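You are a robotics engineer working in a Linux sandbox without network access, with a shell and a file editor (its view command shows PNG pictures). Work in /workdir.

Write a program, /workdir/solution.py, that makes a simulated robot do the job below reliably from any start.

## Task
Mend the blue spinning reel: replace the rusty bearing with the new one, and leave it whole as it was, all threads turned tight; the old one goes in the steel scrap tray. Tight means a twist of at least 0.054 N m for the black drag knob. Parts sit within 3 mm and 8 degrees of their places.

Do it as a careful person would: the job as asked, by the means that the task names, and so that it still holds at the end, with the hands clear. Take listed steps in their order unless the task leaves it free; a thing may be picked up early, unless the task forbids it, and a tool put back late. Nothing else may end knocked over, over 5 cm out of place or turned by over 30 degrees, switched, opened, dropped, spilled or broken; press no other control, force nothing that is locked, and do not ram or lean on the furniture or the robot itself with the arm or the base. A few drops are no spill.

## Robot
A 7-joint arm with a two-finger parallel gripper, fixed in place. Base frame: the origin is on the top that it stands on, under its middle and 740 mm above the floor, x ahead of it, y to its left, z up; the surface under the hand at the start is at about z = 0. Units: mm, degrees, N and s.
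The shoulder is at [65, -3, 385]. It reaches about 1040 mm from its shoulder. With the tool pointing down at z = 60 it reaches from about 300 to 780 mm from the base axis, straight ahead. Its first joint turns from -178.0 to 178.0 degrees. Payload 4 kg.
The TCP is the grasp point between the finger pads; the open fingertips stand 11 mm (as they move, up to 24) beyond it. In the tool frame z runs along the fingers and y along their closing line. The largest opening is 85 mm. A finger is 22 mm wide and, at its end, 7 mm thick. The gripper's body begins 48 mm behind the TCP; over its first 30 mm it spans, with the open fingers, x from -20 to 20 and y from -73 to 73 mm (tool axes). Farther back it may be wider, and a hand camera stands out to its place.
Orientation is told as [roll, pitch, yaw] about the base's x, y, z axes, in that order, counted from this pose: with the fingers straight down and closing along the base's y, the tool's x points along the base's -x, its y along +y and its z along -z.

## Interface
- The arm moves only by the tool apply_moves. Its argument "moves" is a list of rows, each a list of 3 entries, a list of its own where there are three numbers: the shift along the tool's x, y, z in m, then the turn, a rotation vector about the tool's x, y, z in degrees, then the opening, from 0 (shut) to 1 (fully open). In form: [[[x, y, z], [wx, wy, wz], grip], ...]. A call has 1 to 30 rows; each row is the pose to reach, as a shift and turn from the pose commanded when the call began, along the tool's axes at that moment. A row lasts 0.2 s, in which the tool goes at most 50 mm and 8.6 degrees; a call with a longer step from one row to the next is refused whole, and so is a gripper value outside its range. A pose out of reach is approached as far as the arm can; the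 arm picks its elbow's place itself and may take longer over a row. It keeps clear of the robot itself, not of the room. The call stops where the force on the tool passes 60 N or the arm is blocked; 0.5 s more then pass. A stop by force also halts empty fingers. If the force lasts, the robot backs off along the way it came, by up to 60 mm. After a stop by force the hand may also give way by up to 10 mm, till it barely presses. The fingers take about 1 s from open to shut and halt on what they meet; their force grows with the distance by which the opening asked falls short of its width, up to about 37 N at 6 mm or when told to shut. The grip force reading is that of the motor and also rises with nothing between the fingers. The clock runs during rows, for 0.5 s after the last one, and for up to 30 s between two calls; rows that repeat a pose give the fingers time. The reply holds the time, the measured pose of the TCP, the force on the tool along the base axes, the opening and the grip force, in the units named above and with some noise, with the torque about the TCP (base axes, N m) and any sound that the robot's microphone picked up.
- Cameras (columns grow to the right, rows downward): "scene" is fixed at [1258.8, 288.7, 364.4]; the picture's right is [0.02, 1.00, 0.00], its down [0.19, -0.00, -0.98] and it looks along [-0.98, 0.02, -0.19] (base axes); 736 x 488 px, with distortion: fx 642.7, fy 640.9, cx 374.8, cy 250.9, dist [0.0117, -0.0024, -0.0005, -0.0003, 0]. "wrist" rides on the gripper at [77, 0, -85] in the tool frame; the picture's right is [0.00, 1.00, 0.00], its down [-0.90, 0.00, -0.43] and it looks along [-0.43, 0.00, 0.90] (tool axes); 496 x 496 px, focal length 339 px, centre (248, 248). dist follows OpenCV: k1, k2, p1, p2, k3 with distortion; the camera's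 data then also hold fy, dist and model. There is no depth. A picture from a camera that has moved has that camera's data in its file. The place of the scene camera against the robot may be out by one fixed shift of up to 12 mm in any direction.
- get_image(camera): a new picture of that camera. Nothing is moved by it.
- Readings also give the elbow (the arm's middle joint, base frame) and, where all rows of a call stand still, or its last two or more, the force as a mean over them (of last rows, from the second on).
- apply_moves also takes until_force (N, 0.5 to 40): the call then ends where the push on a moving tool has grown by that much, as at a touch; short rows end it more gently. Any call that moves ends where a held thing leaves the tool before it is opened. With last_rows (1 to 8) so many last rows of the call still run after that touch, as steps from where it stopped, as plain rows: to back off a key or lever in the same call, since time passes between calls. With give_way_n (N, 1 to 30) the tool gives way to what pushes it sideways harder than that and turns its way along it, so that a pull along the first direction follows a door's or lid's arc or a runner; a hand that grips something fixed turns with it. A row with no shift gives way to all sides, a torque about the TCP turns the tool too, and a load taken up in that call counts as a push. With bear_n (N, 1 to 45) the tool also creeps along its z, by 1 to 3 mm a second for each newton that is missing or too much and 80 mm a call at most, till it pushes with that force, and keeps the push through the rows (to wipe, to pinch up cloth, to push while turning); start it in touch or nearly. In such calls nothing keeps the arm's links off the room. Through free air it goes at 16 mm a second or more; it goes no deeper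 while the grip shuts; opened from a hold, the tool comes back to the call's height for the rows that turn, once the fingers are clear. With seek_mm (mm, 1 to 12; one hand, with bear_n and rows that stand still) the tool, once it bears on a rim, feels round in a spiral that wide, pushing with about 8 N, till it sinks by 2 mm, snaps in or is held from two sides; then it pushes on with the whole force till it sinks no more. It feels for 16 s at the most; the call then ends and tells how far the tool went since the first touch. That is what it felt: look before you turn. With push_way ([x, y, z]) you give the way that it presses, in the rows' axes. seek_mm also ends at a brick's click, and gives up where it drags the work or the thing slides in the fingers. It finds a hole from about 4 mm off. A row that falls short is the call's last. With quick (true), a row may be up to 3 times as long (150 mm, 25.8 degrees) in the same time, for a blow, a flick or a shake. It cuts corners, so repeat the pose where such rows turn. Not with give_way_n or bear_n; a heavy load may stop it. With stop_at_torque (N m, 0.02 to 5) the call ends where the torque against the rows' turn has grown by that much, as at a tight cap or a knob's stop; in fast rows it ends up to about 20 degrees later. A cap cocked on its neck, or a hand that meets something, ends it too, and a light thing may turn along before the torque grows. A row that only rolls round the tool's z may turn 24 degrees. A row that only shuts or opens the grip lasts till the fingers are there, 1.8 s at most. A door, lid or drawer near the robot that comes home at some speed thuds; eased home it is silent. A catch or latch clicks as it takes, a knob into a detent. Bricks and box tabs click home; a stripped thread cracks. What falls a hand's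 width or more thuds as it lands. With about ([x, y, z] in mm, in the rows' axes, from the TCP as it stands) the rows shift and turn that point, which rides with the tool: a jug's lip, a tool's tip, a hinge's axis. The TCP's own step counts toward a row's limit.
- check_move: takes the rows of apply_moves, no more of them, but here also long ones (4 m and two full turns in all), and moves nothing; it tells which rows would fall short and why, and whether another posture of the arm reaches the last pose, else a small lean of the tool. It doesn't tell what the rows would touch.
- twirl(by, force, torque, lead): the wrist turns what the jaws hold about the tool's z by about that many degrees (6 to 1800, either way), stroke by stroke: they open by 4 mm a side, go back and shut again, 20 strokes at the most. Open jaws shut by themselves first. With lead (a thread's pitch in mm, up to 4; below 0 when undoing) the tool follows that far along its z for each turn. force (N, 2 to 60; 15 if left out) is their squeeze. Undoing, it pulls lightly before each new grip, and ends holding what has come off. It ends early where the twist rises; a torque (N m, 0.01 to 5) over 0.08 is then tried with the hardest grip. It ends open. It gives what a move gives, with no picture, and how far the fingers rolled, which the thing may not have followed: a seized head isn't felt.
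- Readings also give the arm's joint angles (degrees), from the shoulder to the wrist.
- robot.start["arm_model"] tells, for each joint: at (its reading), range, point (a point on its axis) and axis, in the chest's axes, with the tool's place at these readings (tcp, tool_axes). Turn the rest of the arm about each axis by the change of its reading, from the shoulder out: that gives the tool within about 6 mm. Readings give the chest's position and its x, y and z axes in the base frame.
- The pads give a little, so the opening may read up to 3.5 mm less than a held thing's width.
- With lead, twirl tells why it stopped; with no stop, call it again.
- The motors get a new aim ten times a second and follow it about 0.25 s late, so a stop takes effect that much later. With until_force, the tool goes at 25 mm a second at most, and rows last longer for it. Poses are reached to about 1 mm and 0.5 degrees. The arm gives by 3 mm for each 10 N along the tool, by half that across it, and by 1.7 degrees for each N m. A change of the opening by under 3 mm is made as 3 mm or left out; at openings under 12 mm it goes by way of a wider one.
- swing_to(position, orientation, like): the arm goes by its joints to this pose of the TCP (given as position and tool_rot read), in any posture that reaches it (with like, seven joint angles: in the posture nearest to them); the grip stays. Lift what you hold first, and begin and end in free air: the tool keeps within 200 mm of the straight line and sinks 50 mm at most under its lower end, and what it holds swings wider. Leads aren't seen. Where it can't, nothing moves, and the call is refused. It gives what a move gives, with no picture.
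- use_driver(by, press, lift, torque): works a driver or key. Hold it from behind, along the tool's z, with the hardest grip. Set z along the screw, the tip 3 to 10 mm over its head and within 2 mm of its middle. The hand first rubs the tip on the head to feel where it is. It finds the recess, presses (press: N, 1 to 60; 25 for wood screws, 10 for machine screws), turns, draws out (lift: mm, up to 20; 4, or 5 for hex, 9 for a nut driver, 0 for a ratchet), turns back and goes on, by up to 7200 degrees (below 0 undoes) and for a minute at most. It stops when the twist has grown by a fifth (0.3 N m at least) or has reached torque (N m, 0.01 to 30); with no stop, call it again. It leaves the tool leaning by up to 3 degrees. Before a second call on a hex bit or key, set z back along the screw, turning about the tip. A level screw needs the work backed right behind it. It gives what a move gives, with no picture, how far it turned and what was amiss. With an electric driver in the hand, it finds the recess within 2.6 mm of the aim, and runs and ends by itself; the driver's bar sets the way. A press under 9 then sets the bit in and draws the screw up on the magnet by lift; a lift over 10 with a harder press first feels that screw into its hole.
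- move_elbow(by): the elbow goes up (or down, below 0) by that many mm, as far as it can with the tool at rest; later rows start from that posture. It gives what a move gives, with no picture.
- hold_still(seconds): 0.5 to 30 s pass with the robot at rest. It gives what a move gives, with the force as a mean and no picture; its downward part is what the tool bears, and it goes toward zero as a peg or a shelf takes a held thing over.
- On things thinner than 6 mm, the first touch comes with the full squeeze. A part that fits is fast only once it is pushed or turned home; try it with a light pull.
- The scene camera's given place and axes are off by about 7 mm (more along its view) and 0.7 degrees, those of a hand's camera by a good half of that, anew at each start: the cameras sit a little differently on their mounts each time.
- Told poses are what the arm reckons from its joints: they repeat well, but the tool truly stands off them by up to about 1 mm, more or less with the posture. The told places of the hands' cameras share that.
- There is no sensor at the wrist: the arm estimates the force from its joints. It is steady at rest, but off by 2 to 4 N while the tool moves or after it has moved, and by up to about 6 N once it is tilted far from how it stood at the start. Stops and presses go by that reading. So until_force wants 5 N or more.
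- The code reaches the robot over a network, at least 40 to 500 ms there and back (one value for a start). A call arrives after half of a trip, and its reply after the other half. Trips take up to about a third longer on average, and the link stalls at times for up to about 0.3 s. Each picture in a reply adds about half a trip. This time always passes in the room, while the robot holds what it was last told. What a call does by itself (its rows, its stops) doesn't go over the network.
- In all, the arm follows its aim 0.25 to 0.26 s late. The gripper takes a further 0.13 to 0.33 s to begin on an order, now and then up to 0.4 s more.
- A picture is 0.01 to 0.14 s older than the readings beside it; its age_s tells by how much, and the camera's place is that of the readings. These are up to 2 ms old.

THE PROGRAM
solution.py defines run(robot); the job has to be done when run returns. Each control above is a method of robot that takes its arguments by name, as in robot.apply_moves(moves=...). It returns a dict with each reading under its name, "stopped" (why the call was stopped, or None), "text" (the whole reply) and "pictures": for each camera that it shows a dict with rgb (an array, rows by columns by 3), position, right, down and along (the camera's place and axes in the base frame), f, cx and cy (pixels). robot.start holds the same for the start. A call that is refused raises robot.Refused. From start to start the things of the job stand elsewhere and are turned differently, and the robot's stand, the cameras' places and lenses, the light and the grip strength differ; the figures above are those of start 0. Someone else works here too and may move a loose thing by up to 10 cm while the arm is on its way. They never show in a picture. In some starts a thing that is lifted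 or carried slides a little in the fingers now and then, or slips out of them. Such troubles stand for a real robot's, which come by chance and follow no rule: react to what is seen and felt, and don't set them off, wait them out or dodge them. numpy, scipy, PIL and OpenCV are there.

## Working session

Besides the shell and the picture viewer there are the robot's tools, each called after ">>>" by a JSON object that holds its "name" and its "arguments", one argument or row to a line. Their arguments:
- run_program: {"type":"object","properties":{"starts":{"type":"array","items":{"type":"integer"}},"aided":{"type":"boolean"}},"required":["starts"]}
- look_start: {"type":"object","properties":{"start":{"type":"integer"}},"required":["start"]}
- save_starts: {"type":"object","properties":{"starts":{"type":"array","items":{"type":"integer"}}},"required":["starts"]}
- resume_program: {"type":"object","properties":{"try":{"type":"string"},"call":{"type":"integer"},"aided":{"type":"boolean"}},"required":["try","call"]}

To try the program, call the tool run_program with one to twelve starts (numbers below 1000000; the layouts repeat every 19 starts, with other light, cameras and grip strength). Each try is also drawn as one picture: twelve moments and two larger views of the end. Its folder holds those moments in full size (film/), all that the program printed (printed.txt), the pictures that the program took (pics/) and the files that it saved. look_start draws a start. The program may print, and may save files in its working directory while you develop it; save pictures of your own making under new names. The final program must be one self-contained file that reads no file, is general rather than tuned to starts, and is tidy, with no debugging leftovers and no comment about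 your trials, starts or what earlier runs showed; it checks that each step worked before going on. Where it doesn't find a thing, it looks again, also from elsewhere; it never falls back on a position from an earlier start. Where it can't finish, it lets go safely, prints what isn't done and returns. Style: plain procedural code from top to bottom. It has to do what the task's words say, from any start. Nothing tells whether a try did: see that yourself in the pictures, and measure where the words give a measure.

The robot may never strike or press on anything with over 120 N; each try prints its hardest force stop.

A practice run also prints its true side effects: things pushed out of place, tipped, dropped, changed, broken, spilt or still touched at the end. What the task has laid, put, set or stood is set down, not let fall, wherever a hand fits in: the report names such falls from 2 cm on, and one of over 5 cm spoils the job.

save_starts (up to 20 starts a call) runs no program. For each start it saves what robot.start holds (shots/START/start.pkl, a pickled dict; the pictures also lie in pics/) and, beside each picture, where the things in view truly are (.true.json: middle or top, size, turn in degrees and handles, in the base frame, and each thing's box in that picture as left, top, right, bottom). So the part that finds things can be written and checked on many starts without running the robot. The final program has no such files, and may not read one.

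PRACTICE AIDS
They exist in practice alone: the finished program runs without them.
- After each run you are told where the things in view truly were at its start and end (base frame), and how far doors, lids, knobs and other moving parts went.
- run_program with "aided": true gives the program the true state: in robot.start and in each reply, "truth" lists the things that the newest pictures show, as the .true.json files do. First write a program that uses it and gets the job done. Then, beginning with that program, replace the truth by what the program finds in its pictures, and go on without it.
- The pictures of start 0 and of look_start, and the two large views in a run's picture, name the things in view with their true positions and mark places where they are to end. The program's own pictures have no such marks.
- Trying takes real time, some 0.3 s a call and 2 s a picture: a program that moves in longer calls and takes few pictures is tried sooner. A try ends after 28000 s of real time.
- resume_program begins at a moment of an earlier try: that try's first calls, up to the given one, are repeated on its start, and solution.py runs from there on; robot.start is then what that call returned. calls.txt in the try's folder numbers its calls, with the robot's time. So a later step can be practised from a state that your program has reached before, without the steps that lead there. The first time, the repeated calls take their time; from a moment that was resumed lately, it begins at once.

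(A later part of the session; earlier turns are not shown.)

```bash
cd /workdir && cat src/b_vision.py
```

```text
# ---------------------------------------------------------------- pictures

def camera(picture, error=None):
    """Place and axes of a picture's camera, less the error of its mount."""
    error = picture["error"] if error is None else error
    axes = np.array([picture["right"], picture["down"], picture["along"]]).T
    return picture["position"] + axes @ error[:3], axes @ Rotation.from_rotvec(error[3:], degrees=True).as_matrix()


def project(picture, points, error=None):
    origin, axes = camera(picture, error)
    local = (np.asarray(points, float) - origin) @ axes
    return local[..., :2] / np.maximum(local[..., 2:], 1.0) * picture["f"] + (picture["cx"], picture["cy"])


def grid(half, step):
    count = int(round(half / step))
    return np.stack(np.meshgrid(*[np.arange(-count, count + 1) * step] * 2), axis=-1)


def flat_view(picture, centre, half, step, axes=np.eye(3)):
    """The picture laid onto a plane through centre: its colours, what of it is seen, its points."""
    points = centre + grid(half, step) @ axes[:, :2].T
    pixels = project(picture, points).astype(np.float32)
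    colours = cv2.remap(picture["rgb"].astype(np.float32), pixels, None, cv2.INTER_LINEAR, cv2.BORDER_REPLICATE)
    seen = cv2.remap(picture["clear"], pixels, None, cv2.INTER_NEAREST) > 0
    return colours, seen, points


def tint(colours, name):
    """How much each pixel is of the named colour, from 0 to 1."""
    def ramp(value, low, high):
        return np.clip((value - low) / (high - low), 0, 1).astype(np.float32)

    red, green, blue = np.moveaxis(colours, -1, 0)
    total = red + green + blue + 30
    if name == "mat":
        return ramp(np.minimum(green - red, 2 * (green - blue)) / total, 0.05, 0.10)
    if name == "blue":
        return ramp((blue - np.maximum(red, green)) / total, 0.02, 0.14)
    if name == "rust":
        return ramp((red - green) / total, 0.09, 0.18)
    if name == "brass":                                      # it glares white when it mirrors the light
        return np.maximum(ramp((np.minimum(red, green) - blue) / total, 0.10, 0.20), ramp(np.minimum(red, green), 225, 245))
    if name == "steel":
        return ramp(np.ptp(colours, axis=-1) / total, 0.10, 0.05)
    return ramp(colours.max(axis=-1), 110, 60) * (1 - tint(colours, "mat"))


def sweep(image, kernel):
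    return cv2.filter2D(image.astype(np.float32), -1, kernel.astype(np.float32), borderType=cv2.BORDER_CONSTANT)


def mean_within(values, seen, region):
    """At each place, the mean of the seen values in a region round it; less where little is seen."""
    return sweep(values * seen, region) / np.maximum(sweep(seen, region), 0.6 * region.sum())


def peak(score, points):
    """The highest score and its place, refined between the grid's points."""
    row, column = np.unravel_index(np.argmax(score), score.shape)
    place = points[row, column].copy()
    if 0 < row < score.shape[0] - 1 and 0 < column < score.shape[1] - 1:
        for before, after in (((row - 1, column), (row + 1, column)), ((row, column - 1), (row, column + 1))):
            bend = 2 * score[row, column] - score[before] - score[after]
            if bend > 1e-9:
                place += (points[after] - points[before]) * (score[after] - score[before]) / (4 * bend)
    return float(score[row, column]), place


def face_scores(picture, name, centre, reach, step, axes=np.eye(3)):
    """How well a part's face fits at each place near centre: by its circles and by its colour."""
    part = PARTS[name]
    colour, band, other_bands = part["tint"]
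    size = other_bands[-1][1]
    colours, seen, points = flat_view(picture, centre, reach + size, step, axes)
    offsets = grid(size, step)
    radius = np.hypot(offsets[..., 0], offsets[..., 1])
    outward = np.exp(2j * np.arctan2(offsets[..., 1], offsets[..., 0]))

    pixel = np.linalg.norm(camera(picture)[0] - centre) / picture["f"]
    soft = cv2.GaussianBlur(np.log(colours + 25), (0, 0), max(0.6, (0.8 if name == "click gear" else 0.3) / step))
    slope = (cv2.Sobel(soft, -1, 1, 0) + 1j * cv2.Sobel(soft, -1, 0, 1)) / (8 * step)
    weak = (0.12 if name == "click gear" else 0.10) / max(pixel, 0.5)
    lines = (slope ** 2).sum(axis=-1) / ((np.abs(slope) ** 2).sum(axis=-1) + weak ** 2) * seen
    rings = [np.exp(-0.5 * ((radius - edge) / (0.6 * step + 0.2)) ** 2) for edge in part["edges"]]
    kernel = sum(ring / ring.sum() * edge for ring, edge in zip(rings, np.sqrt(part["edges"])))
    kernel /= kernel.sum()

    def within(limits):
        return np.clip(np.minimum(radius - limits[0], limits[1] - radius) / step + 0.5, 0, 1)

    circles = 0.0
    if name == "drag knob" and pixel < 0.7:                  # the ticks of its scale run across the circles
        ticks = np.clip(1.2 - np.abs(radius - 14.9), 0, 1)
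        kernel = 0.5 * kernel - ticks / ticks.sum()
    elif name == "drag knob":                                # from afar they make a band of edges that run any way
        circles = 0.5 * (mean_within(np.abs(lines), seen, within((13.5, 17.5)))
                         - mean_within(np.abs(lines), seen, within(other_bands[-1])))
    circles += sweep(lines.real, kernel * outward.real) + sweep(lines.imag, kernel * outward.imag)

    shade = tint(colours, colour)
    inside = mean_within(shade, seen, within(band))
    contrast = inside - mean_within(shade, seen, sum(within(other) for other in other_bands))
    inner = (slice(len(radius) // 2, -(len(radius) // 2)),) * 2
    return circles[inner], contrast[inner], points[inner]


def fit_face(pictures, name, centre, reach, rises=(0.0,), axes=np.eye(3), step=0.5):
    """The place near centre at which a part's face fits all the pictures best, and its score."""
    best = (-np.inf, centre)
    for rise in rises:
        maps = [face_scores(picture, name, centre + rise * axes[:, 2], reach, step, axes) for picture in pictures]
        score = np.mean([circles + 0.5 * contrast for circles, contrast, _ in maps], axis=0)
        best = max(best, peak(score, maps[0][2]), key=lambda found: found[0])
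    return best


def fit_distance(pictures, name, near, reach, rises, step=0.5):
    """As fit_face, but tries places that lie higher or lower along the first picture's line of sight."""
    ray = (camera(pictures[0])[0] - near) / (camera(pictures[0])[0] - near)[2]
    return max((fit_face(pictures, name, near + ray * rise, reach, step=step) for rise in rises), key=lambda found: found[0])


def fin_direction(picture, face):
    """The direction of the knob's fin, from the run of its edges."""
    colours, _, _ = flat_view(picture, face + 7 * UP, 12, 0.3)
    soft = cv2.GaussianBlur(np.log(colours.mean(axis=-1) + 25), (0, 0), 1.5)
    slope = cv2.Sobel(soft, -1, 1, 0) + 1j * cv2.Sobel(soft, -1, 0, 1)
    middle = np.linalg.norm(grid(12, 0.3), axis=-1) < 8.5
    return float(np.degrees(np.angle((slope[middle] ** 2).sum())) / 2 + 90)


def fit_outline(layers, points, step, size, yaws, allowed=True):
    """The pose (x, y, yaw) at which shapes fit colour maps best, and its score.

    Each layer is (map, seen, weight, shape, hole): the map's mean within shape, less hole.
    """
    offsets = grid(size, step)
    best = (-np.inf, None)
    for yaw in yaws:
        score = 0
        for values, seen, weight, shape, hole in layers:
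            region = np.clip(0.5 - outside(offsets, placed(shape, (0, 0, yaw))) / step, 0, 1)
            if hole:
                region *= np.clip(0.5 + outside(offsets, placed(hole, (0, 0, yaw))) / step, 0, 1)
            score = score + weight * mean_within(values, seen, region)
        value, place = peak(np.where(allowed, score, -1.0), points)
        if value > best[0]:
            best = (value, np.array([place[0], place[1], yaw]))
    return best


def mat_middle(picture):
    """The middle of the largest patch of green mat in a picture, or None."""
    mat = tint(cv2.GaussianBlur(picture["rgb"].astype(np.float32), (0, 0), 1.5), "mat") > 0.7
    mat = cv2.morphologyEx((mat & (picture["clear"] > 0)).astype(np.uint8), cv2.MORPH_OPEN, np.ones((5, 5)))
    count, labels, stats, _ = cv2.connectedComponentsWithStats(mat)
    if count < 2 or stats[1:, cv2.CC_STAT_AREA].max() < 1500:
        return None
    rows, columns = np.nonzero(labels == 1 + np.argmax(stats[1:, cv2.CC_STAT_AREA]))
    origin, axes = camera(picture)
    rays = np.stack([columns - picture["cx"], rows - picture["cy"], np.full(len(rows), picture["f"])], -1) @ axes.T
    rays = rays[rays[:, 2] < -0.05 * picture["f"]]
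    if len(rays) < 1000:
        return None
    spots = origin + rays * (BOARD_TOP - origin[2]) / rays[:, 2:]
    return at_height(cv2.minAreaRect(spots[:, :2].astype(np.float32))[0], BOARD_TOP)


def fit_board(picture, near):
    colours, seen, points = flat_view(picture, at_height(near, BOARD_TOP), 420, 4)
    mat = tint(colours, "mat")
    layers = [(mat, seen, 1, box(BOARD_HALF, -3), box(BOARD_HALF, -27)),
              (mat, seen, -1, box(BOARD_HALF, 21), box(BOARD_HALF, -3))]
    _, pose = fit_outline(layers, points, 4, 290, range(0, 180, 6))
    return fit_outline(layers, points, 4, 290, pose[2] + np.arange(-4, 4.1, 1))


def fit_reel(picture, near):
    """The reel's pose from its grey stand, its blue leg and the black cap of its post."""
    def layer(z, colour):
        colours, seen, points = flat_view(picture, at_height(near, z), 330, 3)
        return tint(colours, colour), seen, points

    mat, seen, points = layer(STAND_TOP, "mat")
    blue, dark = layer(95, "blue")[:2], layer(133, "dark")[:2]
    leg, cap = (-55, 0, 0, 18, 0, 4), (-95, 0, 0, 0, 0, 11)
    layers = [(mat, seen, 1.0, (*STAND[:5], 24), STAND), (mat, seen, -1.0, STAND, (*STAND[:3], 62, 33, 10)),
              (*blue, 0.5, leg, None), (*blue, -0.5, (-55, 0, 0, 18, 24, 0), (-55, 0, 0, 20, 11, 0)),
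              (*dark, 0.4, cap, None), (*dark, -0.4, (*cap[:5], 24), (*cap[:5], 16)),
              (*layer(122, "mat")[:2], -0.5, disc(20), None)]
    _, pose = fit_outline(layers, points, 3, 160, range(0, 360, 6))
    return fit_outline(layers, points, 3, 160, pose[2] + np.arange(-4, 4.1, 1))


def hidden(picture, points, balls):
    """Which points the balls hide from the picture's camera, or nearly hide."""
    origin = camera(picture)[0]
    rays = (points - origin) / np.linalg.norm(points - origin, axis=-1, keepdims=True)
    covered = np.zeros(points.shape[:-1], bool)
    for *centre, radius in balls:
        distance = np.linalg.norm(centre - origin)
        covered |= rays @ (centre - origin) > np.sqrt(max(distance ** 2 - (radius + 2) ** 2, 0))
    return covered


def fit_tray(picture, near, reach):
    """The tray: a steel-coloured box with none of that colour round it."""
    colours, seen, points = flat_view(picture, at_height(near, TRAY_TOP - 7), reach + 75, 2.5)
    steel = tint(colours, "steel")
    seen &= ~hidden(picture, points, np.r_[reel_balls(), part_balls(skip=("rusty bearing",))])
    seen &= outside(points, placed(STAND, S.reel)) > 3
    allowed = (outside(points, placed(box(BOARD_HALF), S.board)) < 90) & (outside(points, placed(STAND, S.reel)) > 25)
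    allowed &= (outside(points, placed(LEAFLET_SHAPES[0], S.reel)) > 15) & (outside(points, (*near[:2], 0, 0, 0, reach)) < 0)
    layers = [(steel, seen, 1, box(TRAY_HALF, -3, 8), None),
              (1 - steel, seen, 1, box(TRAY_HALF, 18, 12), box(TRAY_HALF, 5, 10))]
    score, pose = fit_outline(layers, points, 2.5, 85, range(0, 180, 10), allowed)
    return score - 1, pose
```

```bash
cd /workdir && cat src/c_motion.py
```

```text
# ---------------------------------------------------------------- the hand and what is in its way

def hand_axes(yaw, lean=0.0):
    """Tool axes for fingers that point down; a positive lean tips them toward the camera's side."""
    return Rotation.from_euler("ZY", [yaw, lean], degrees=True).as_matrix() @ np.diag([-1.0, 1.0, -1.0])


def tip_reach(width):
    """How far the fingertips stand beyond the TCP at an opening."""
    return float(np.interp(width, [20, 38, 50, 60, 72, 85], [24.4, 23.1, 21.3, 19.3, 15.8, 11.0]))


def hand_boxes(opening, tip):
    """Boxes round the half of the hand on the side of the tool's y: the limits of x, y and z of each.

    They are the fingertip, finger, linkage, knuckles, body, plug, camera, its bracket and the wrist.
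    """
    half = opening / 2
    return np.array([(-11, 11, half, half + 7, tip - 7, tip), (-12, 12, half, half + 14, tip - 42, tip - 7),
                     (-20, 20, 0, half + 32, -48, tip - 42), (-20, 20, 0, 73, -95, -48), (-38, 38, 0, 40, -143, -90),
                     (-56, -30, 0, 20, -143, -83), (64, 102, 0, 26, -143, -76), (0, 80, 0, 46, -175, -143),
                     (-48, 48, 0, 48, -340, -143)]).reshape(-1, 3, 2)


def reel_balls():
    return np.zeros((0, 4)) if S.reel is None else rods_as_balls(REEL_RODS, S.reel)


def part_balls(skip=()):
    balls = [(*place + PARTS[name]["height"] / 2 * UP, np.hypot(PARTS[name]["radius"], PARTS[name]["height"] / 2))
             for name, place in S.places.items() if name not in skip]
    return np.reshape(balls + S.blocked, (-1, 4))


def tray_balls():
    if S.tray is None:
        return np.zeros((0, 4))
    corners = [(x * (TRAY_HALF[0] - 1), y * (TRAY_HALF[1] - 1)) for x, y in ((1, 1), (1, -1), (-1, -1), (-1, 1), (1, 1))]
    return rods_as_balls([(4, [(x, y, z) for x, y in corners]) for z in (TRAY_TOP - 10, TRAY_TOP + 1)], S.tray)


def obstacles(skip=()):
    return np.r_[reel_balls(), tray_balls(), part_balls(skip)]


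def supports():
    """The flat tops that a part may lie on, the highest first."""
    tray = [] if S.tray is None else [placed((*box(TRAY_HALF, -3, 8), TRAY_FLOOR), S.tray)]
    return [placed(STAND, S.reel), *tray, placed((*box(BOARD_HALF), BOARD_TOP), S.board), (*disc(5000), 0.0)]


def reachable(position, axes):
    """Whether the arm, with its elbow up, is long enough for a pose and need not bend its wrist too far."""
    upper_arm, forearm, hand = S.links
    to_wrist = position - hand * axes[:, 2] - S.shoulder
    distance = np.linalg.norm(to_wrist)
    if not 300 < distance < upper_arm + forearm - 9:
        return False
    droop = np.arccos((distance ** 2 + forearm ** 2 - upper_arm ** 2) / (2 * distance * forearm))
    slope = np.arcsin(to_wrist[2] / distance) - droop
    return (np.cos(slope) * heading(bearing_of(to_wrist)) + np.sin(slope) * UP) @ axes[:, 2] > np.cos(np.radians(111))


def travel_height():
    return TRAVEL_Z + (22 if S.held and S.held.name == "spool" else 0)


def way_in(position, yaw, lean):
    """The two places by which the hand comes to a pose: upright over everything, and leaning behind the pose."""
    way = hand_axes(yaw, lean)[:, 2]
    entry = position - way * min(110, (position[2] - travel_height()) / way[2])
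    return within_reach(at_height(entry, travel_height())), entry


def clearance(poses, boxes, balls):
    """The least distance of the hand from anything, in a list of poses (position, axes)."""
    corners = np.array([corner for limits in boxes for corner in itertools.product(*limits)])
    corners = np.r_[corners, corners * (1, -1, 1), corners * (1, 0, 1)]
    points = np.concatenate([position + corners @ axes.T for position, axes in poses])
    least = 50.0
    for top in supports():
        low = points[:, 2] < top[6] + 0.7
        if low.any():
            least = min(least, outside(points[low], top).min() * 4)
    for shape in LEAFLET_SHAPES:
        least = min(least, np.maximum(outside(points, placed(shape, S.reel)), points[:, 2] - shape[6]).min())
    for position, axes in poses:
        if least > 0:
            local = (balls[:, :3] - position) @ axes
            local[:, 1] = np.abs(local[:, 1])
            apart = np.maximum(np.maximum(boxes[..., 0] - local[:, None], local[:, None] - boxes[..., 1]), 0)
            least = min(least, (np.linalg.norm(apart, axis=-1) - balls[:, 3:]).min())
    return least


def wrist_angle(position, yaw):
    """How far a yaw at a position is from the middle of the wrist's range."""
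    return wrap(yaw - bearing_of(position - S.shoulder) - 180)


def unwound(position, yaw):
    """The same yaw, counted so that turning to it stays within the wrist's range."""
    return bearing_of(position - S.shoulder) + 180 + wrist_angle(position, yaw)


def between_pads(slant, depth=3.0):
    """Where a part's middle sits between pads that slant against it: how far off their middle, how deep.

    The pads' lowest corner is then depth under the part's middle, and nearly under it if they slant much.
    """
    angle = np.radians(abs(slant))
    behind = min(11.0, 2.4 / np.tan(2 * angle + 1e-6))
    return (np.sign(slant) * (behind * np.cos(angle) + depth * np.sin(angle) - 11),
            depth * np.cos(angle) - behind * np.sin(angle))


def choose_pose(point, width, opening, options, skip=()):
    """The best clear way to have a point between the pads; options are (cost, yaw, lean, slide, bite)."""
    tip = tip_reach(width)
    boxes, balls = hand_boxes(opening, tip), obstacles(skip)
    options = [(cost + 0.04 * abs(unwound(point, yaw) - S.yaw), yaw, *rest) for cost, yaw, *rest in options
               if abs(wrist_angle(point, yaw)) < 145]
    best, best_cost = None, np.inf
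    for cost, yaw, lean, slide, bite in sorted(options):
        if cost >= best_cost:
            break
        axes = hand_axes(yaw, lean)
        offset = -axes @ (slide, 0, tip - bite)
        if not reachable(point + offset, axes) or clearance([(point + offset, axes)], boxes, balls) <= 0:
            continue
        top, entry = way_in(point + offset, yaw, lean)
        poses = [(position, axes) for position in np.linspace(point + offset, entry, 5)]
        poses += [(entry + share * (top - entry), hand_axes(yaw, (1 - share) * lean)) for share in (0.25, 0.5, 0.75, 1)]
        room = clearance(poses, boxes, balls)
        cost += 2 * max(0, 15 - room) + 8 * max(0, 5 - room)
        if room > 0 and cost < best_cost and all(reachable(*pose) for pose in poses):
            best_cost = cost
            best = SimpleNamespace(offset=offset, yaw=yaw, lean=lean, slide=slide, bite=bite, room=room, cost=cost)
    return best


# ---------------------------------------------------------------- moving

def take_in(reply, as_aim=False):
    """Keep a reply's readings; after a stop, the pose that it tells is the commanded one."""
    S.reply = reply
    S.position = np.array(reply["position"], float)
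    S.axes = Rotation.from_euler("xyz", reply["tool_rot"], degrees=True).as_matrix() @ hand_axes(0)
    if as_aim or reply["stopped"]:
        S.aim, S.aim_axes = S.position.copy(), S.axes
        S.yaw += wrap(bearing_of(S.axes[:, 1]) - 90 - S.yaw)
        S.lean = float(np.degrees(np.arcsin(S.axes[2, 0])))
    if S.held and S.grip == 0 and reply["width"] < S.held.width - 3:
        S.lost, S.held = S.held.name, None
        S.last_seen[S.lost] = at_height(S.position, BOARD_TOP)
        raise Setback(f"the {S.lost} slipped out of the fingers")
    return reply


def send(poses, **options):
    """One call through a list of (position, axes); tells whether it was stopped."""
    rows, turn = [], np.zeros(3)
    for position, axes in poses:
        before, turn = turn, Rotation.from_matrix(S.aim_axes.T @ axes).as_rotvec(degrees=True)
        if np.linalg.norm(turn - before) > 180:              # keep counting on past half a turn
            turn *= 1 - 360 / np.linalg.norm(turn)
        rows.append([(S.aim_axes.T @ (position - S.aim) / 1000).tolist(), turn.tolist(), S.grip])
    reply = S.robot.apply_moves(moves=rows, **options)
    S.aim, S.aim_axes = poses[-1]
    return bool(take_in(reply)["stopped"])


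def follow(way, **options):
    """Go through rows of x, y, z, yaw and lean; tells whether it was stopped."""
    for first in range(0, len(way), 30):
        rows = way[first:first + 30]
        S.yaw, S.lean = rows[-1][3:]
        if send([(row[:3], hand_axes(*row[3:])) for row in rows], **options):
            return True
    return False


def glide(position, yaw=None, lean=None, step=35.0, turn=7.5, **options):
    """Go straight to a pose by step mm and turn degrees a row; tells whether it was stopped."""
    start = np.array([*S.aim, S.yaw, S.lean])
    end = np.array([*position, S.yaw if yaw is None else yaw, S.lean if lean is None else lean])
    count = int(np.ceil(max(np.linalg.norm((end - start)[:3]) / step, np.linalg.norm((end - start)[3:]) / turn, 1)))
    return follow(np.linspace(start, end, count + 1)[1:], **options)


def move(position, yaw=None, lean=None, step=35.0):
    """Go to a pose through free air, and make sure that the hand is there."""
    yaw, lean = S.yaw if yaw is None else yaw, S.lean if lean is None else lean
    for _ in range(3):
        if glide(position, yaw, lean, step):
            raise Setback("the hand met something on its way")
        miss = np.linalg.norm(S.position - position)
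        askew = Rotation.from_matrix(S.axes.T @ hand_axes(yaw, lean)).magnitude()
        if miss < 1.4 and askew < np.radians(0.6):
            return
        take_in(S.reply, as_aim=True)
    if miss > 4 or askew > np.radians(2):
        raise Setback("the arm does not reach its aim")


def feel(distance, force=6.0, step=4.0, way=None):
    """Go along the fingers, or another way, till a touch; tells how much of the distance is left."""
    way = hand_axes(S.yaw, S.lean)[:, 2] if way is None else way
    start, end = S.position, S.aim + distance * way
    stopped = glide(end, step=step, until_force=force)
    return abs(distance) - abs((S.position - start) @ way) if stopped else 0.0


def set_grip(opening):
    S.grip = opening / 85
    send([(S.aim, S.aim_axes)])
    return S.reply["width"]


def withdraw():
    """Back out the way the hand came in, till it and what it holds are over everything."""
    if S.entry is not None and S.aim[2] < S.entry[2] - 3:
        move(S.entry, step=25)
    S.entry = None
    if S.aim[2] < travel_height() - 3:
        move(within_reach(at_height(S.aim, travel_height())), lean=0.0, step=25)


def raise_elbow():
    """The elbow wanders sideways as the hand turns to and fro; bring it back up."""
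    if abs(S.reply["joint angles"][2]) > 55:
        take_in(S.robot.move_elbow(by=250), as_aim=True)


def within_reach(position, lean_axes=hand_axes(0)):
    """The position, drawn in toward the robot as far as the arm needs."""
    inward = -heading(bearing_of(position - S.shoulder))
    for shift in range(0, 400, 5):
        if reachable(position + shift * inward, lean_axes):
            return position + shift * inward
    return position


def travel(position, yaw, lean=0.0):
    """Go over everything to a pose that is itself over everything."""
    withdraw()
    raise_elbow()
    if abs(S.lean) > 2:
        move(within_reach(S.aim), lean=0.0)
    if S.held:                                               # parts come to and from the shaft over the reel's open side
        near, far = sorted((at_height(end, 0) - at_height(S.reel, 0) for end in (S.aim, position)), key=np.linalg.norm)
        angle = wrap(bearing_of(far) - S.reel[2] + 45)
        if np.linalg.norm(near) < 30 < np.linalg.norm(far) and abs(angle) > 60:
            move(at_height(S.reel, S.aim[2]) + 90 * heading(S.reel[2] - 45 + np.sign(angle) * 50))
    move(within_reach(position) if lean else position, unwound(position, yaw), 0.0)
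    if lean:
        move(position, lean=lean)


def come_before(position, yaw, lean, distance, opening=None):
    """Bring the hand to where it has a distance left to go along its fingers to a pose."""
    top, entry = way_in(position, yaw, lean)
    travel(top, yaw)
    if opening:
        set_grip(opening)
    if lean or np.linalg.norm((top - entry)[:2]) > 3:
        move(entry, lean=lean, step=25)
        S.entry = entry
    move(position - distance * hand_axes(yaw, lean)[:, 2], step=25)


def unwind_arm(near):
    """Bring the arm into its plain posture, elbow up and wrist mid-range, high over a place."""
    yaw = unwound(near, bearing_of(near - S.shoulder) + 180)
    high = within_reach(at_height(near, 420))
    move(within_reach(at_height(S.aim, max(S.aim[2], 400))), lean=0.0)
    try:
        reply = S.robot.swing_to(position=high.tolist(), orientation=[0.0, 0.0, wrap(yaw)],
                                 like=[yaw - 180, 30.0, 0.0, 70.0, 0.0, 80.0, 0.0])
        S.yaw = yaw
        take_in(reply, as_aim=True)
    except S.robot.Refused:
        move(S.aim, unwound(S.aim, yaw))
    move(high, yaw, 0.0)
```

```bash
cd /workdir && cat src/d_look.py
```

```text
# ---------------------------------------------------------------- looking for things

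def prepared(picture, on_hand=True):
    """A picture with its camera's error, and a mask of where the fingers leave it clear."""
    clear = np.ones(picture["rgb"].shape[:2], np.uint8)
    if on_hand:
        half, tip = S.reply["width"] / 2, tip_reach(S.reply["width"])
        picture = dict(picture, error=S.camera_error)
        for side in (-1, 1):
            for outline in ([(11, half, tip), (11, half + 14, tip), (11, half + 14, tip - 38), (11, half, tip - 38),
                             (-11, half, tip - 38), (-11, half, tip)],
                            [(20, half + 4, tip - 36), (20, half + 32, tip - 40), (20, 73, -55), (20, 4, -55)]):
                corners = project(picture, S.position + (np.array(outline) * (1, side, 1)) @ S.axes.T)
                cv2.fillConvexPoly(clear, cv2.convexHull(np.round(corners).astype(np.int32)), 0)
        clear[440:] = 0
    return dict(picture, clear=clear, error=S.camera_error if on_hand else np.zeros(6))


def snap(name="wrist"):
    picture = prepared(S.robot.get_image(camera=name)["pictures"][name], name == "wrist")
    keep(picture)  #D
    return picture


def view_pose(point, z, yaw, slant):
    """Where the TCP stands, at height z, when the camera sees a point at a slant from the vertical."""
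    return at_height(point + (77 - (z + 85 - point[2]) * np.tan(np.radians(slant))) * heading(yaw), z)


def look_at(point, slant=12.0, z=TRAVEL_Z, unlike=()):
    """A picture of a point from above, past the reel, and from a side unlike those of other pictures."""
    z = max(z, travel_height())
    rim = point + 18 * np.array([heading(angle) for angle in range(0, 360, 90)])
    options, reel = [], reel_balls()
    for yaw, lean in itertools.product(S.yaw + np.arange(-180, 180, 20), (0, 20)):
        axes = hand_axes(yaw, lean)
        position = within_reach(view_pose(point, z, yaw, slant) + 0.5 * lean * (heading(yaw) * -3 + UP), axes)
        along = axes @ (-0.43, 0, 0.903)
        view = dict(position=position + axes @ (77, 0, -85), right=axes[:, 1], down=np.cross(along, axes[:, 1]),
                    along=along, f=340, cx=248, cy=248, error=np.zeros(6))
        pixels = project(view, rim)
        sight = (point - view["position"]) / (point - view["position"])[2]
        alike = sum(max(0, 0.35 - np.linalg.norm(sight - (point - other["position"]) / (point - other["position"])[2]))
                    for other in unlike)
        cost = (0.1 * abs(unwound(position, yaw) - S.yaw) + lean + 300 * alike
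                + 100 * hidden(view, rim, reel).mean()
                + max(0, 35 - pixels.min(), pixels[:, 0].max() - 460, pixels[:, 1].max() - 275))
        if abs(wrist_angle(position, yaw)) < 140:
            options.append((cost, yaw, lean, position))
    for _, yaw, lean, position in sorted(options, key=lambda option: option[0]):
        if S.reel is None or clearance([(position, hand_axes(yaw, lean))], hand_boxes(85, 28), reel) > 8:
            travel(position, yaw, lean)
            return snap()
    raise Setback("there is no room to look from")


def find_board():
    """Find the board and the reel on it, from high above."""
    guesses = [mat_middle(snap("scene")), mat_middle(snap())]
    guesses = [guess for guess in guesses if guess is not None and 250 < np.linalg.norm(guess[:2]) < 950]
    guesses += [S.shoulder * (1, 1, 0) + 520 * heading(angle) for angle in (0, 40, -40, 80, -80, 120, -120)]
    for guess in guesses:
        unwind_arm(guess)
        middle = mat_middle(snap())
        if middle is not None and find_reel(middle):
            return
    raise GiveUp("the reel was not found")


def find_reel(near):
    pictures = []
    for _ in range(3):
        pictures.append(look_at(at_height(near, BOARD_TOP), 12, 400, pictures))
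        board_score, board = fit_board(pictures[-1], near)
        reel_score, reel = fit_reel(pictures[-1], board if board_score > 0.5 else near)
        dbg("board", board_score, board, "reel", reel_score, reel)  #D
        if board_score > 0.55 and reel_score > 0.85:
            S.board, S.reel = board, reel
            return True
        near = board if board_score > 0.4 else near
    return False


def calibrate_camera():
    """Find the shaft and the error of the camera's mount, by seeing the knob from several sides."""
    face = at_height(S.reel, PARTS["drag knob"]["seat"] + PARTS["drag knob"]["face"])
    middle = unwound(face, bearing_of(face - S.shoulder) + 180)
    views = []
    for turn, z, slant in ((0, 330, 18), (100, 245, 26), (0, 245, 2), (0, 245, 26), (-100, 245, 26)):
        travel(view_pose(face, z, middle + turn, slant), middle + turn)
        picture = snap()
        score, found = fit_distance([picture], "drag knob", face, 14 if views else 30, range(-18, 19) if views else [0])
        dbg("cal", score, found)  #D
        if score > 0.5:
            face = found if not views else face
            views.append((picture, found, 0.5 * bool(views)))
    if len(views) < 4:
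        raise Setback("the drag knob was not seen on the reel")

    def misses(x):
        """How far each view's knob is from where it should be: in pixels, and by its size in distance."""
        true = at_height(x[6:], face[2])
        across = [project(picture, true, x[:6]) - project(picture, found) for picture, found, _ in views]
        along = [weight * (math.dist(camera(picture, x[:6])[0], true) - math.dist(camera(picture)[0], found))
                 for picture, found, weight in views]
        return np.concatenate([*across, along, x[:3] / 4, x[3:6] / 0.3])

    fit = least_squares(misses, np.r_[np.zeros(6), face[:2]], loss="soft_l1")
    dbg("calibrated", fit.x, fit.fun)  #D
    if np.abs(fit.fun[:-6]).max() > 4:
        raise Setback("the views of the drag knob disagree")
    S.camera_error = fit.x[:6]
    S.reel[:2] = fit.x[6:]


def tour():
    """Places to look at so as to see all of the board and the table round it."""
    spots = [(130, -80), (130, 50), (-20, -115), (-165, -70), (-165, 50), (-20, 85), (240, -10), (-270, 0)]
    return [at_height(placed((u, v, 0), S.reel), BOARD_TOP) for u, v in spots]


def find_tray():
    """Look for the tray where it was last, then all round; a second look from above confirms it."""
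    pictures = []
    for spot in ([] if S.tray is None else [at_height(S.tray, BOARD_TOP)]) + 2 * tour():
        pictures.append(look_at(spot, 10, 300, pictures[-8:-7]))
        score, pose = fit_tray(pictures[-1], spot, 200)
        dbg("tray", score, pose)  #D
        if score > 0.5 and np.linalg.norm(pose[:2] - spot[:2]) > 40:
            score, pose = fit_tray(look_at(at_height(pose, BOARD_TOP), 8, 300), pose, 60)
            dbg("tray again", score, pose)  #D
        if score > 0.55:
            S.tray = pose
            return
    raise GiveUp("the scrap tray was not found")


def likely_places(picture, name, near):
    """Where in a picture a loose part may lie, the likeliest first."""
    part = PARTS[name]
    circles, contrast, points = face_scores(picture, name, at_height(near, BOARD_TOP + part["face"]), 190, 1.0)
    score = np.minimum(circles, 0.6) + 0.6 * contrast
    if name != "drag knob" and name != "spool":              # a patch of its colour may be the part aslant
        colours, seen, _ = flat_view(picture, at_height(near, BOARD_TOP + part["face"]), 190, 1.0)
        shade, radius = tint(colours, part["tint"][0]) * seen, np.linalg.norm(grid(24, 1.0), axis=-1)
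        patch = mean_within(shade, seen, radius < 9) - 2 * mean_within(shade, seen, (radius > 16) & (radius < 24))
        score = np.maximum(score, np.minimum(0.3 + 1.5 * patch, 0.62))
    off_limits = hidden(picture, points[::2, ::2], reel_balls())
    off_limits |= outside(points[::2, ::2], placed(LEAFLET_SHAPES[0], S.reel)) < -10
    off_limits |= outside(points[::2, ::2], placed(box(BOARD_HALF), S.board)) > 130
    score *= ~off_limits.repeat(2, axis=0).repeat(2, axis=1)[:len(score), :len(score)]
    for ball in part_balls(skip=(name,)):
        score[gap_to(points, [ball]) < 0] *= 0.8
    places = []
    while len(places) < 3 and score.max() > 0.45:
        value, place = peak(score, points)
        dbg("  likely", name, value, place)  #D
        places.append(place)
        score[np.linalg.norm(points - place, axis=-1) < part["radius"] + 12] = 0
    return places


def is_part(pictures, name, face, axes):
    """Whether a fitted face is the part's: its circles in every picture, its colour in one at least."""
    maps = [face_scores(picture, name, face, 0.5, 0.5, axes) for picture in pictures]
    circles, contrast = [m[0][1, 1] for m in maps], [m[1][1, 1] for m in maps]
    dbg("  is_part", name, face, axes[:, 2], np.array(circles), np.array(contrast))  #D
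    if name == "drag knob":                                  # its scale marks it even on the dark stand
        return min(circles) > 0.25 and np.mean(circles) > (0.42 if max(contrast) > 0.25 else 0.52)
    return min(circles) > 0.18 and np.mean(circles) > 0.3 and max(contrast) > 0.25


def fit_lie(pictures, name, near):
    """How a part lies: the middle and the axes of its face, flat unless a slant fits clearly better."""
    ray = (camera(pictures[0])[0] - near) / (camera(pictures[0])[0] - near)[2]
    flat_score, flat = fit_distance(pictures, name, near, 5, range(-20, 29, 2), 0.7)
    best = (flat_score + 0.12, flat, 0, 0)
    if flat_score < 0.85:
        for tilt, toward, rise in itertools.product((25, 45, 65), range(0, 360, 30), range(-20, 17, 4)):
            score, face = fit_face(pictures, name, near + ray * rise, 5, axes=tilted(tilt, toward), step=1.0)
            if score > best[0]:
                best = (score, face, tilt, toward)
    _, face, tilt, toward = best
    if tilt:
        _, face, tilt, toward = max(((*fit_face(pictures, name, face, 3, (-1.5, 0, 1.5), tilted(a, b), 0.7), a, b)
                                     for a in tilt + np.arange(-14, 15, 7) for b in toward + np.arange(-20, 21, 10)),
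                                    key=lambda found: found[0])
    else:                                                    # a flat part rests on the top that it is nearest to
        rises = [top[6] + PARTS[name]["face"] - face[2] for top in supports() if outside(face, top) < 3]
        _, face = fit_face(pictures, name, face + ray * next((rise for rise in rises if -4 < rise < 7), 1.5), 3)
    dbg("  lie", name, flat_score, best[0], flat, face, tilt, toward)  #D
    return SimpleNamespace(face=face, tilt=tilt, toward=toward, axes=tilted(tilt, toward), pictures=pictures)


def find_part(name):
    """Look for a loose part where it was last, then all round; tells how it lies."""
    pictures, tried = [], []
    for spot in ([S.last_seen[name]] if name in S.last_seen else []) + 2 * tour():
        pictures.append(look_at(spot, 2, unlike=pictures[-8:-7]))
        for place in likely_places(pictures[-1], name, spot):
            if sum(np.linalg.norm(place - other) < 12 for other in tried) >= 2:
                continue
            tried.append(place)
            lie = fit_lie([pictures[-1], look_at(place, 24, unlike=pictures[-1:])], name, place)
            if is_part(lie.pictures, name, lie.face, lie.axes):
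                S.places[name] = S.last_seen[name] = lie.face - PARTS[name]["face"] * lie.axes[:, 2]
                return lie
    S.places.pop(name, None)
    return None


def working_yaw():
    """The yaw at which the fingers close along the reel, between the arms of its rotor."""
    shaft = at_height(S.reel, 0)
    yaws = [S.reel[2] + 90, S.reel[2] - 90]
    return unwound(shaft, yaws[0] if abs(wrist_angle(shaft, yaws[0])) < 125 else yaws[1])


def top_part():
    return S.stack[-1] if S.stack else "collar"


def top_face():
    """The middle of the face of the top part on the shaft."""
    return at_height(S.reel, PARTS[top_part()]["seat"] + PARTS[top_part()]["face"] + S.rise)


def sight_shaft(yaw):
    """Look at the top part on the shaft and take the shaft's place from it; None if it is not there."""
    name, face = top_part(), top_face()
    travel(view_pose(face, TRAVEL_Z, yaw, 18), yaw)
    picture = snap()
    _, face = fit_face([picture], name, face, 14)
    if not is_part([picture], name, face, np.eye(3)) and not is_part([snap()], name, face, np.eye(3)):
        return None
    S.reel[:2] = face[:2]
    return picture


def find_shaft(yaw):
    """As sight_shaft, but looks for the reel anew if it is not where it was."""
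    picture = sight_shaft(yaw)
    if picture is None and find_reel(S.reel):
        picture = sight_shaft(yaw)
    if picture is None:
        raise Setback(f"the {top_part()} was not seen on the reel")
    return picture


def height_on_shaft(name, below):
    """How far a part is over its seat, from two views; None if the part below it is the top one."""
    face = at_height(S.reel, PARTS[name]["seat"] + PARTS[name]["face"])
    pictures, yaw = [], S.yaw if abs(wrist_angle(face, S.yaw)) < 130 else working_yaw()
    for slant in (24, -2):
        travel(view_pose(face, TRAVEL_Z + 10, yaw, slant), yaw)
        pictures.append(snap())
    score, found = fit_face(pictures, name, face, 5, np.arange(-6, SHAFT_TOP + 6 - PARTS[name]["seat"], 1.0))
    rival, _ = fit_face(pictures, below, at_height(face, PARTS[below]["seat"] + PARTS[below]["face"]), 5)
    dbg("height on shaft", name, found - face, score, rival)  #D
    return found[2] - face[2] if score > rival and is_part(pictures, name, found, np.eye(3)) else None


def offset_in_hand(picture):
    """Where the held part's axis is from the TCP, or None if it does not sit square in the fingers."""
    name = S.held.name
    centre = S.position + (PARTS[name]["face"] - S.held.drop) * UP
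    score, face = fit_face([dict(picture, clear=np.ones_like(picture["clear"]))], name, centre, 7)
    offset = at_height(face - centre, 0)
    dbg("in hand", name, score, S.axes.T @ offset)  #D
    return offset if score > 0.3 else None
```

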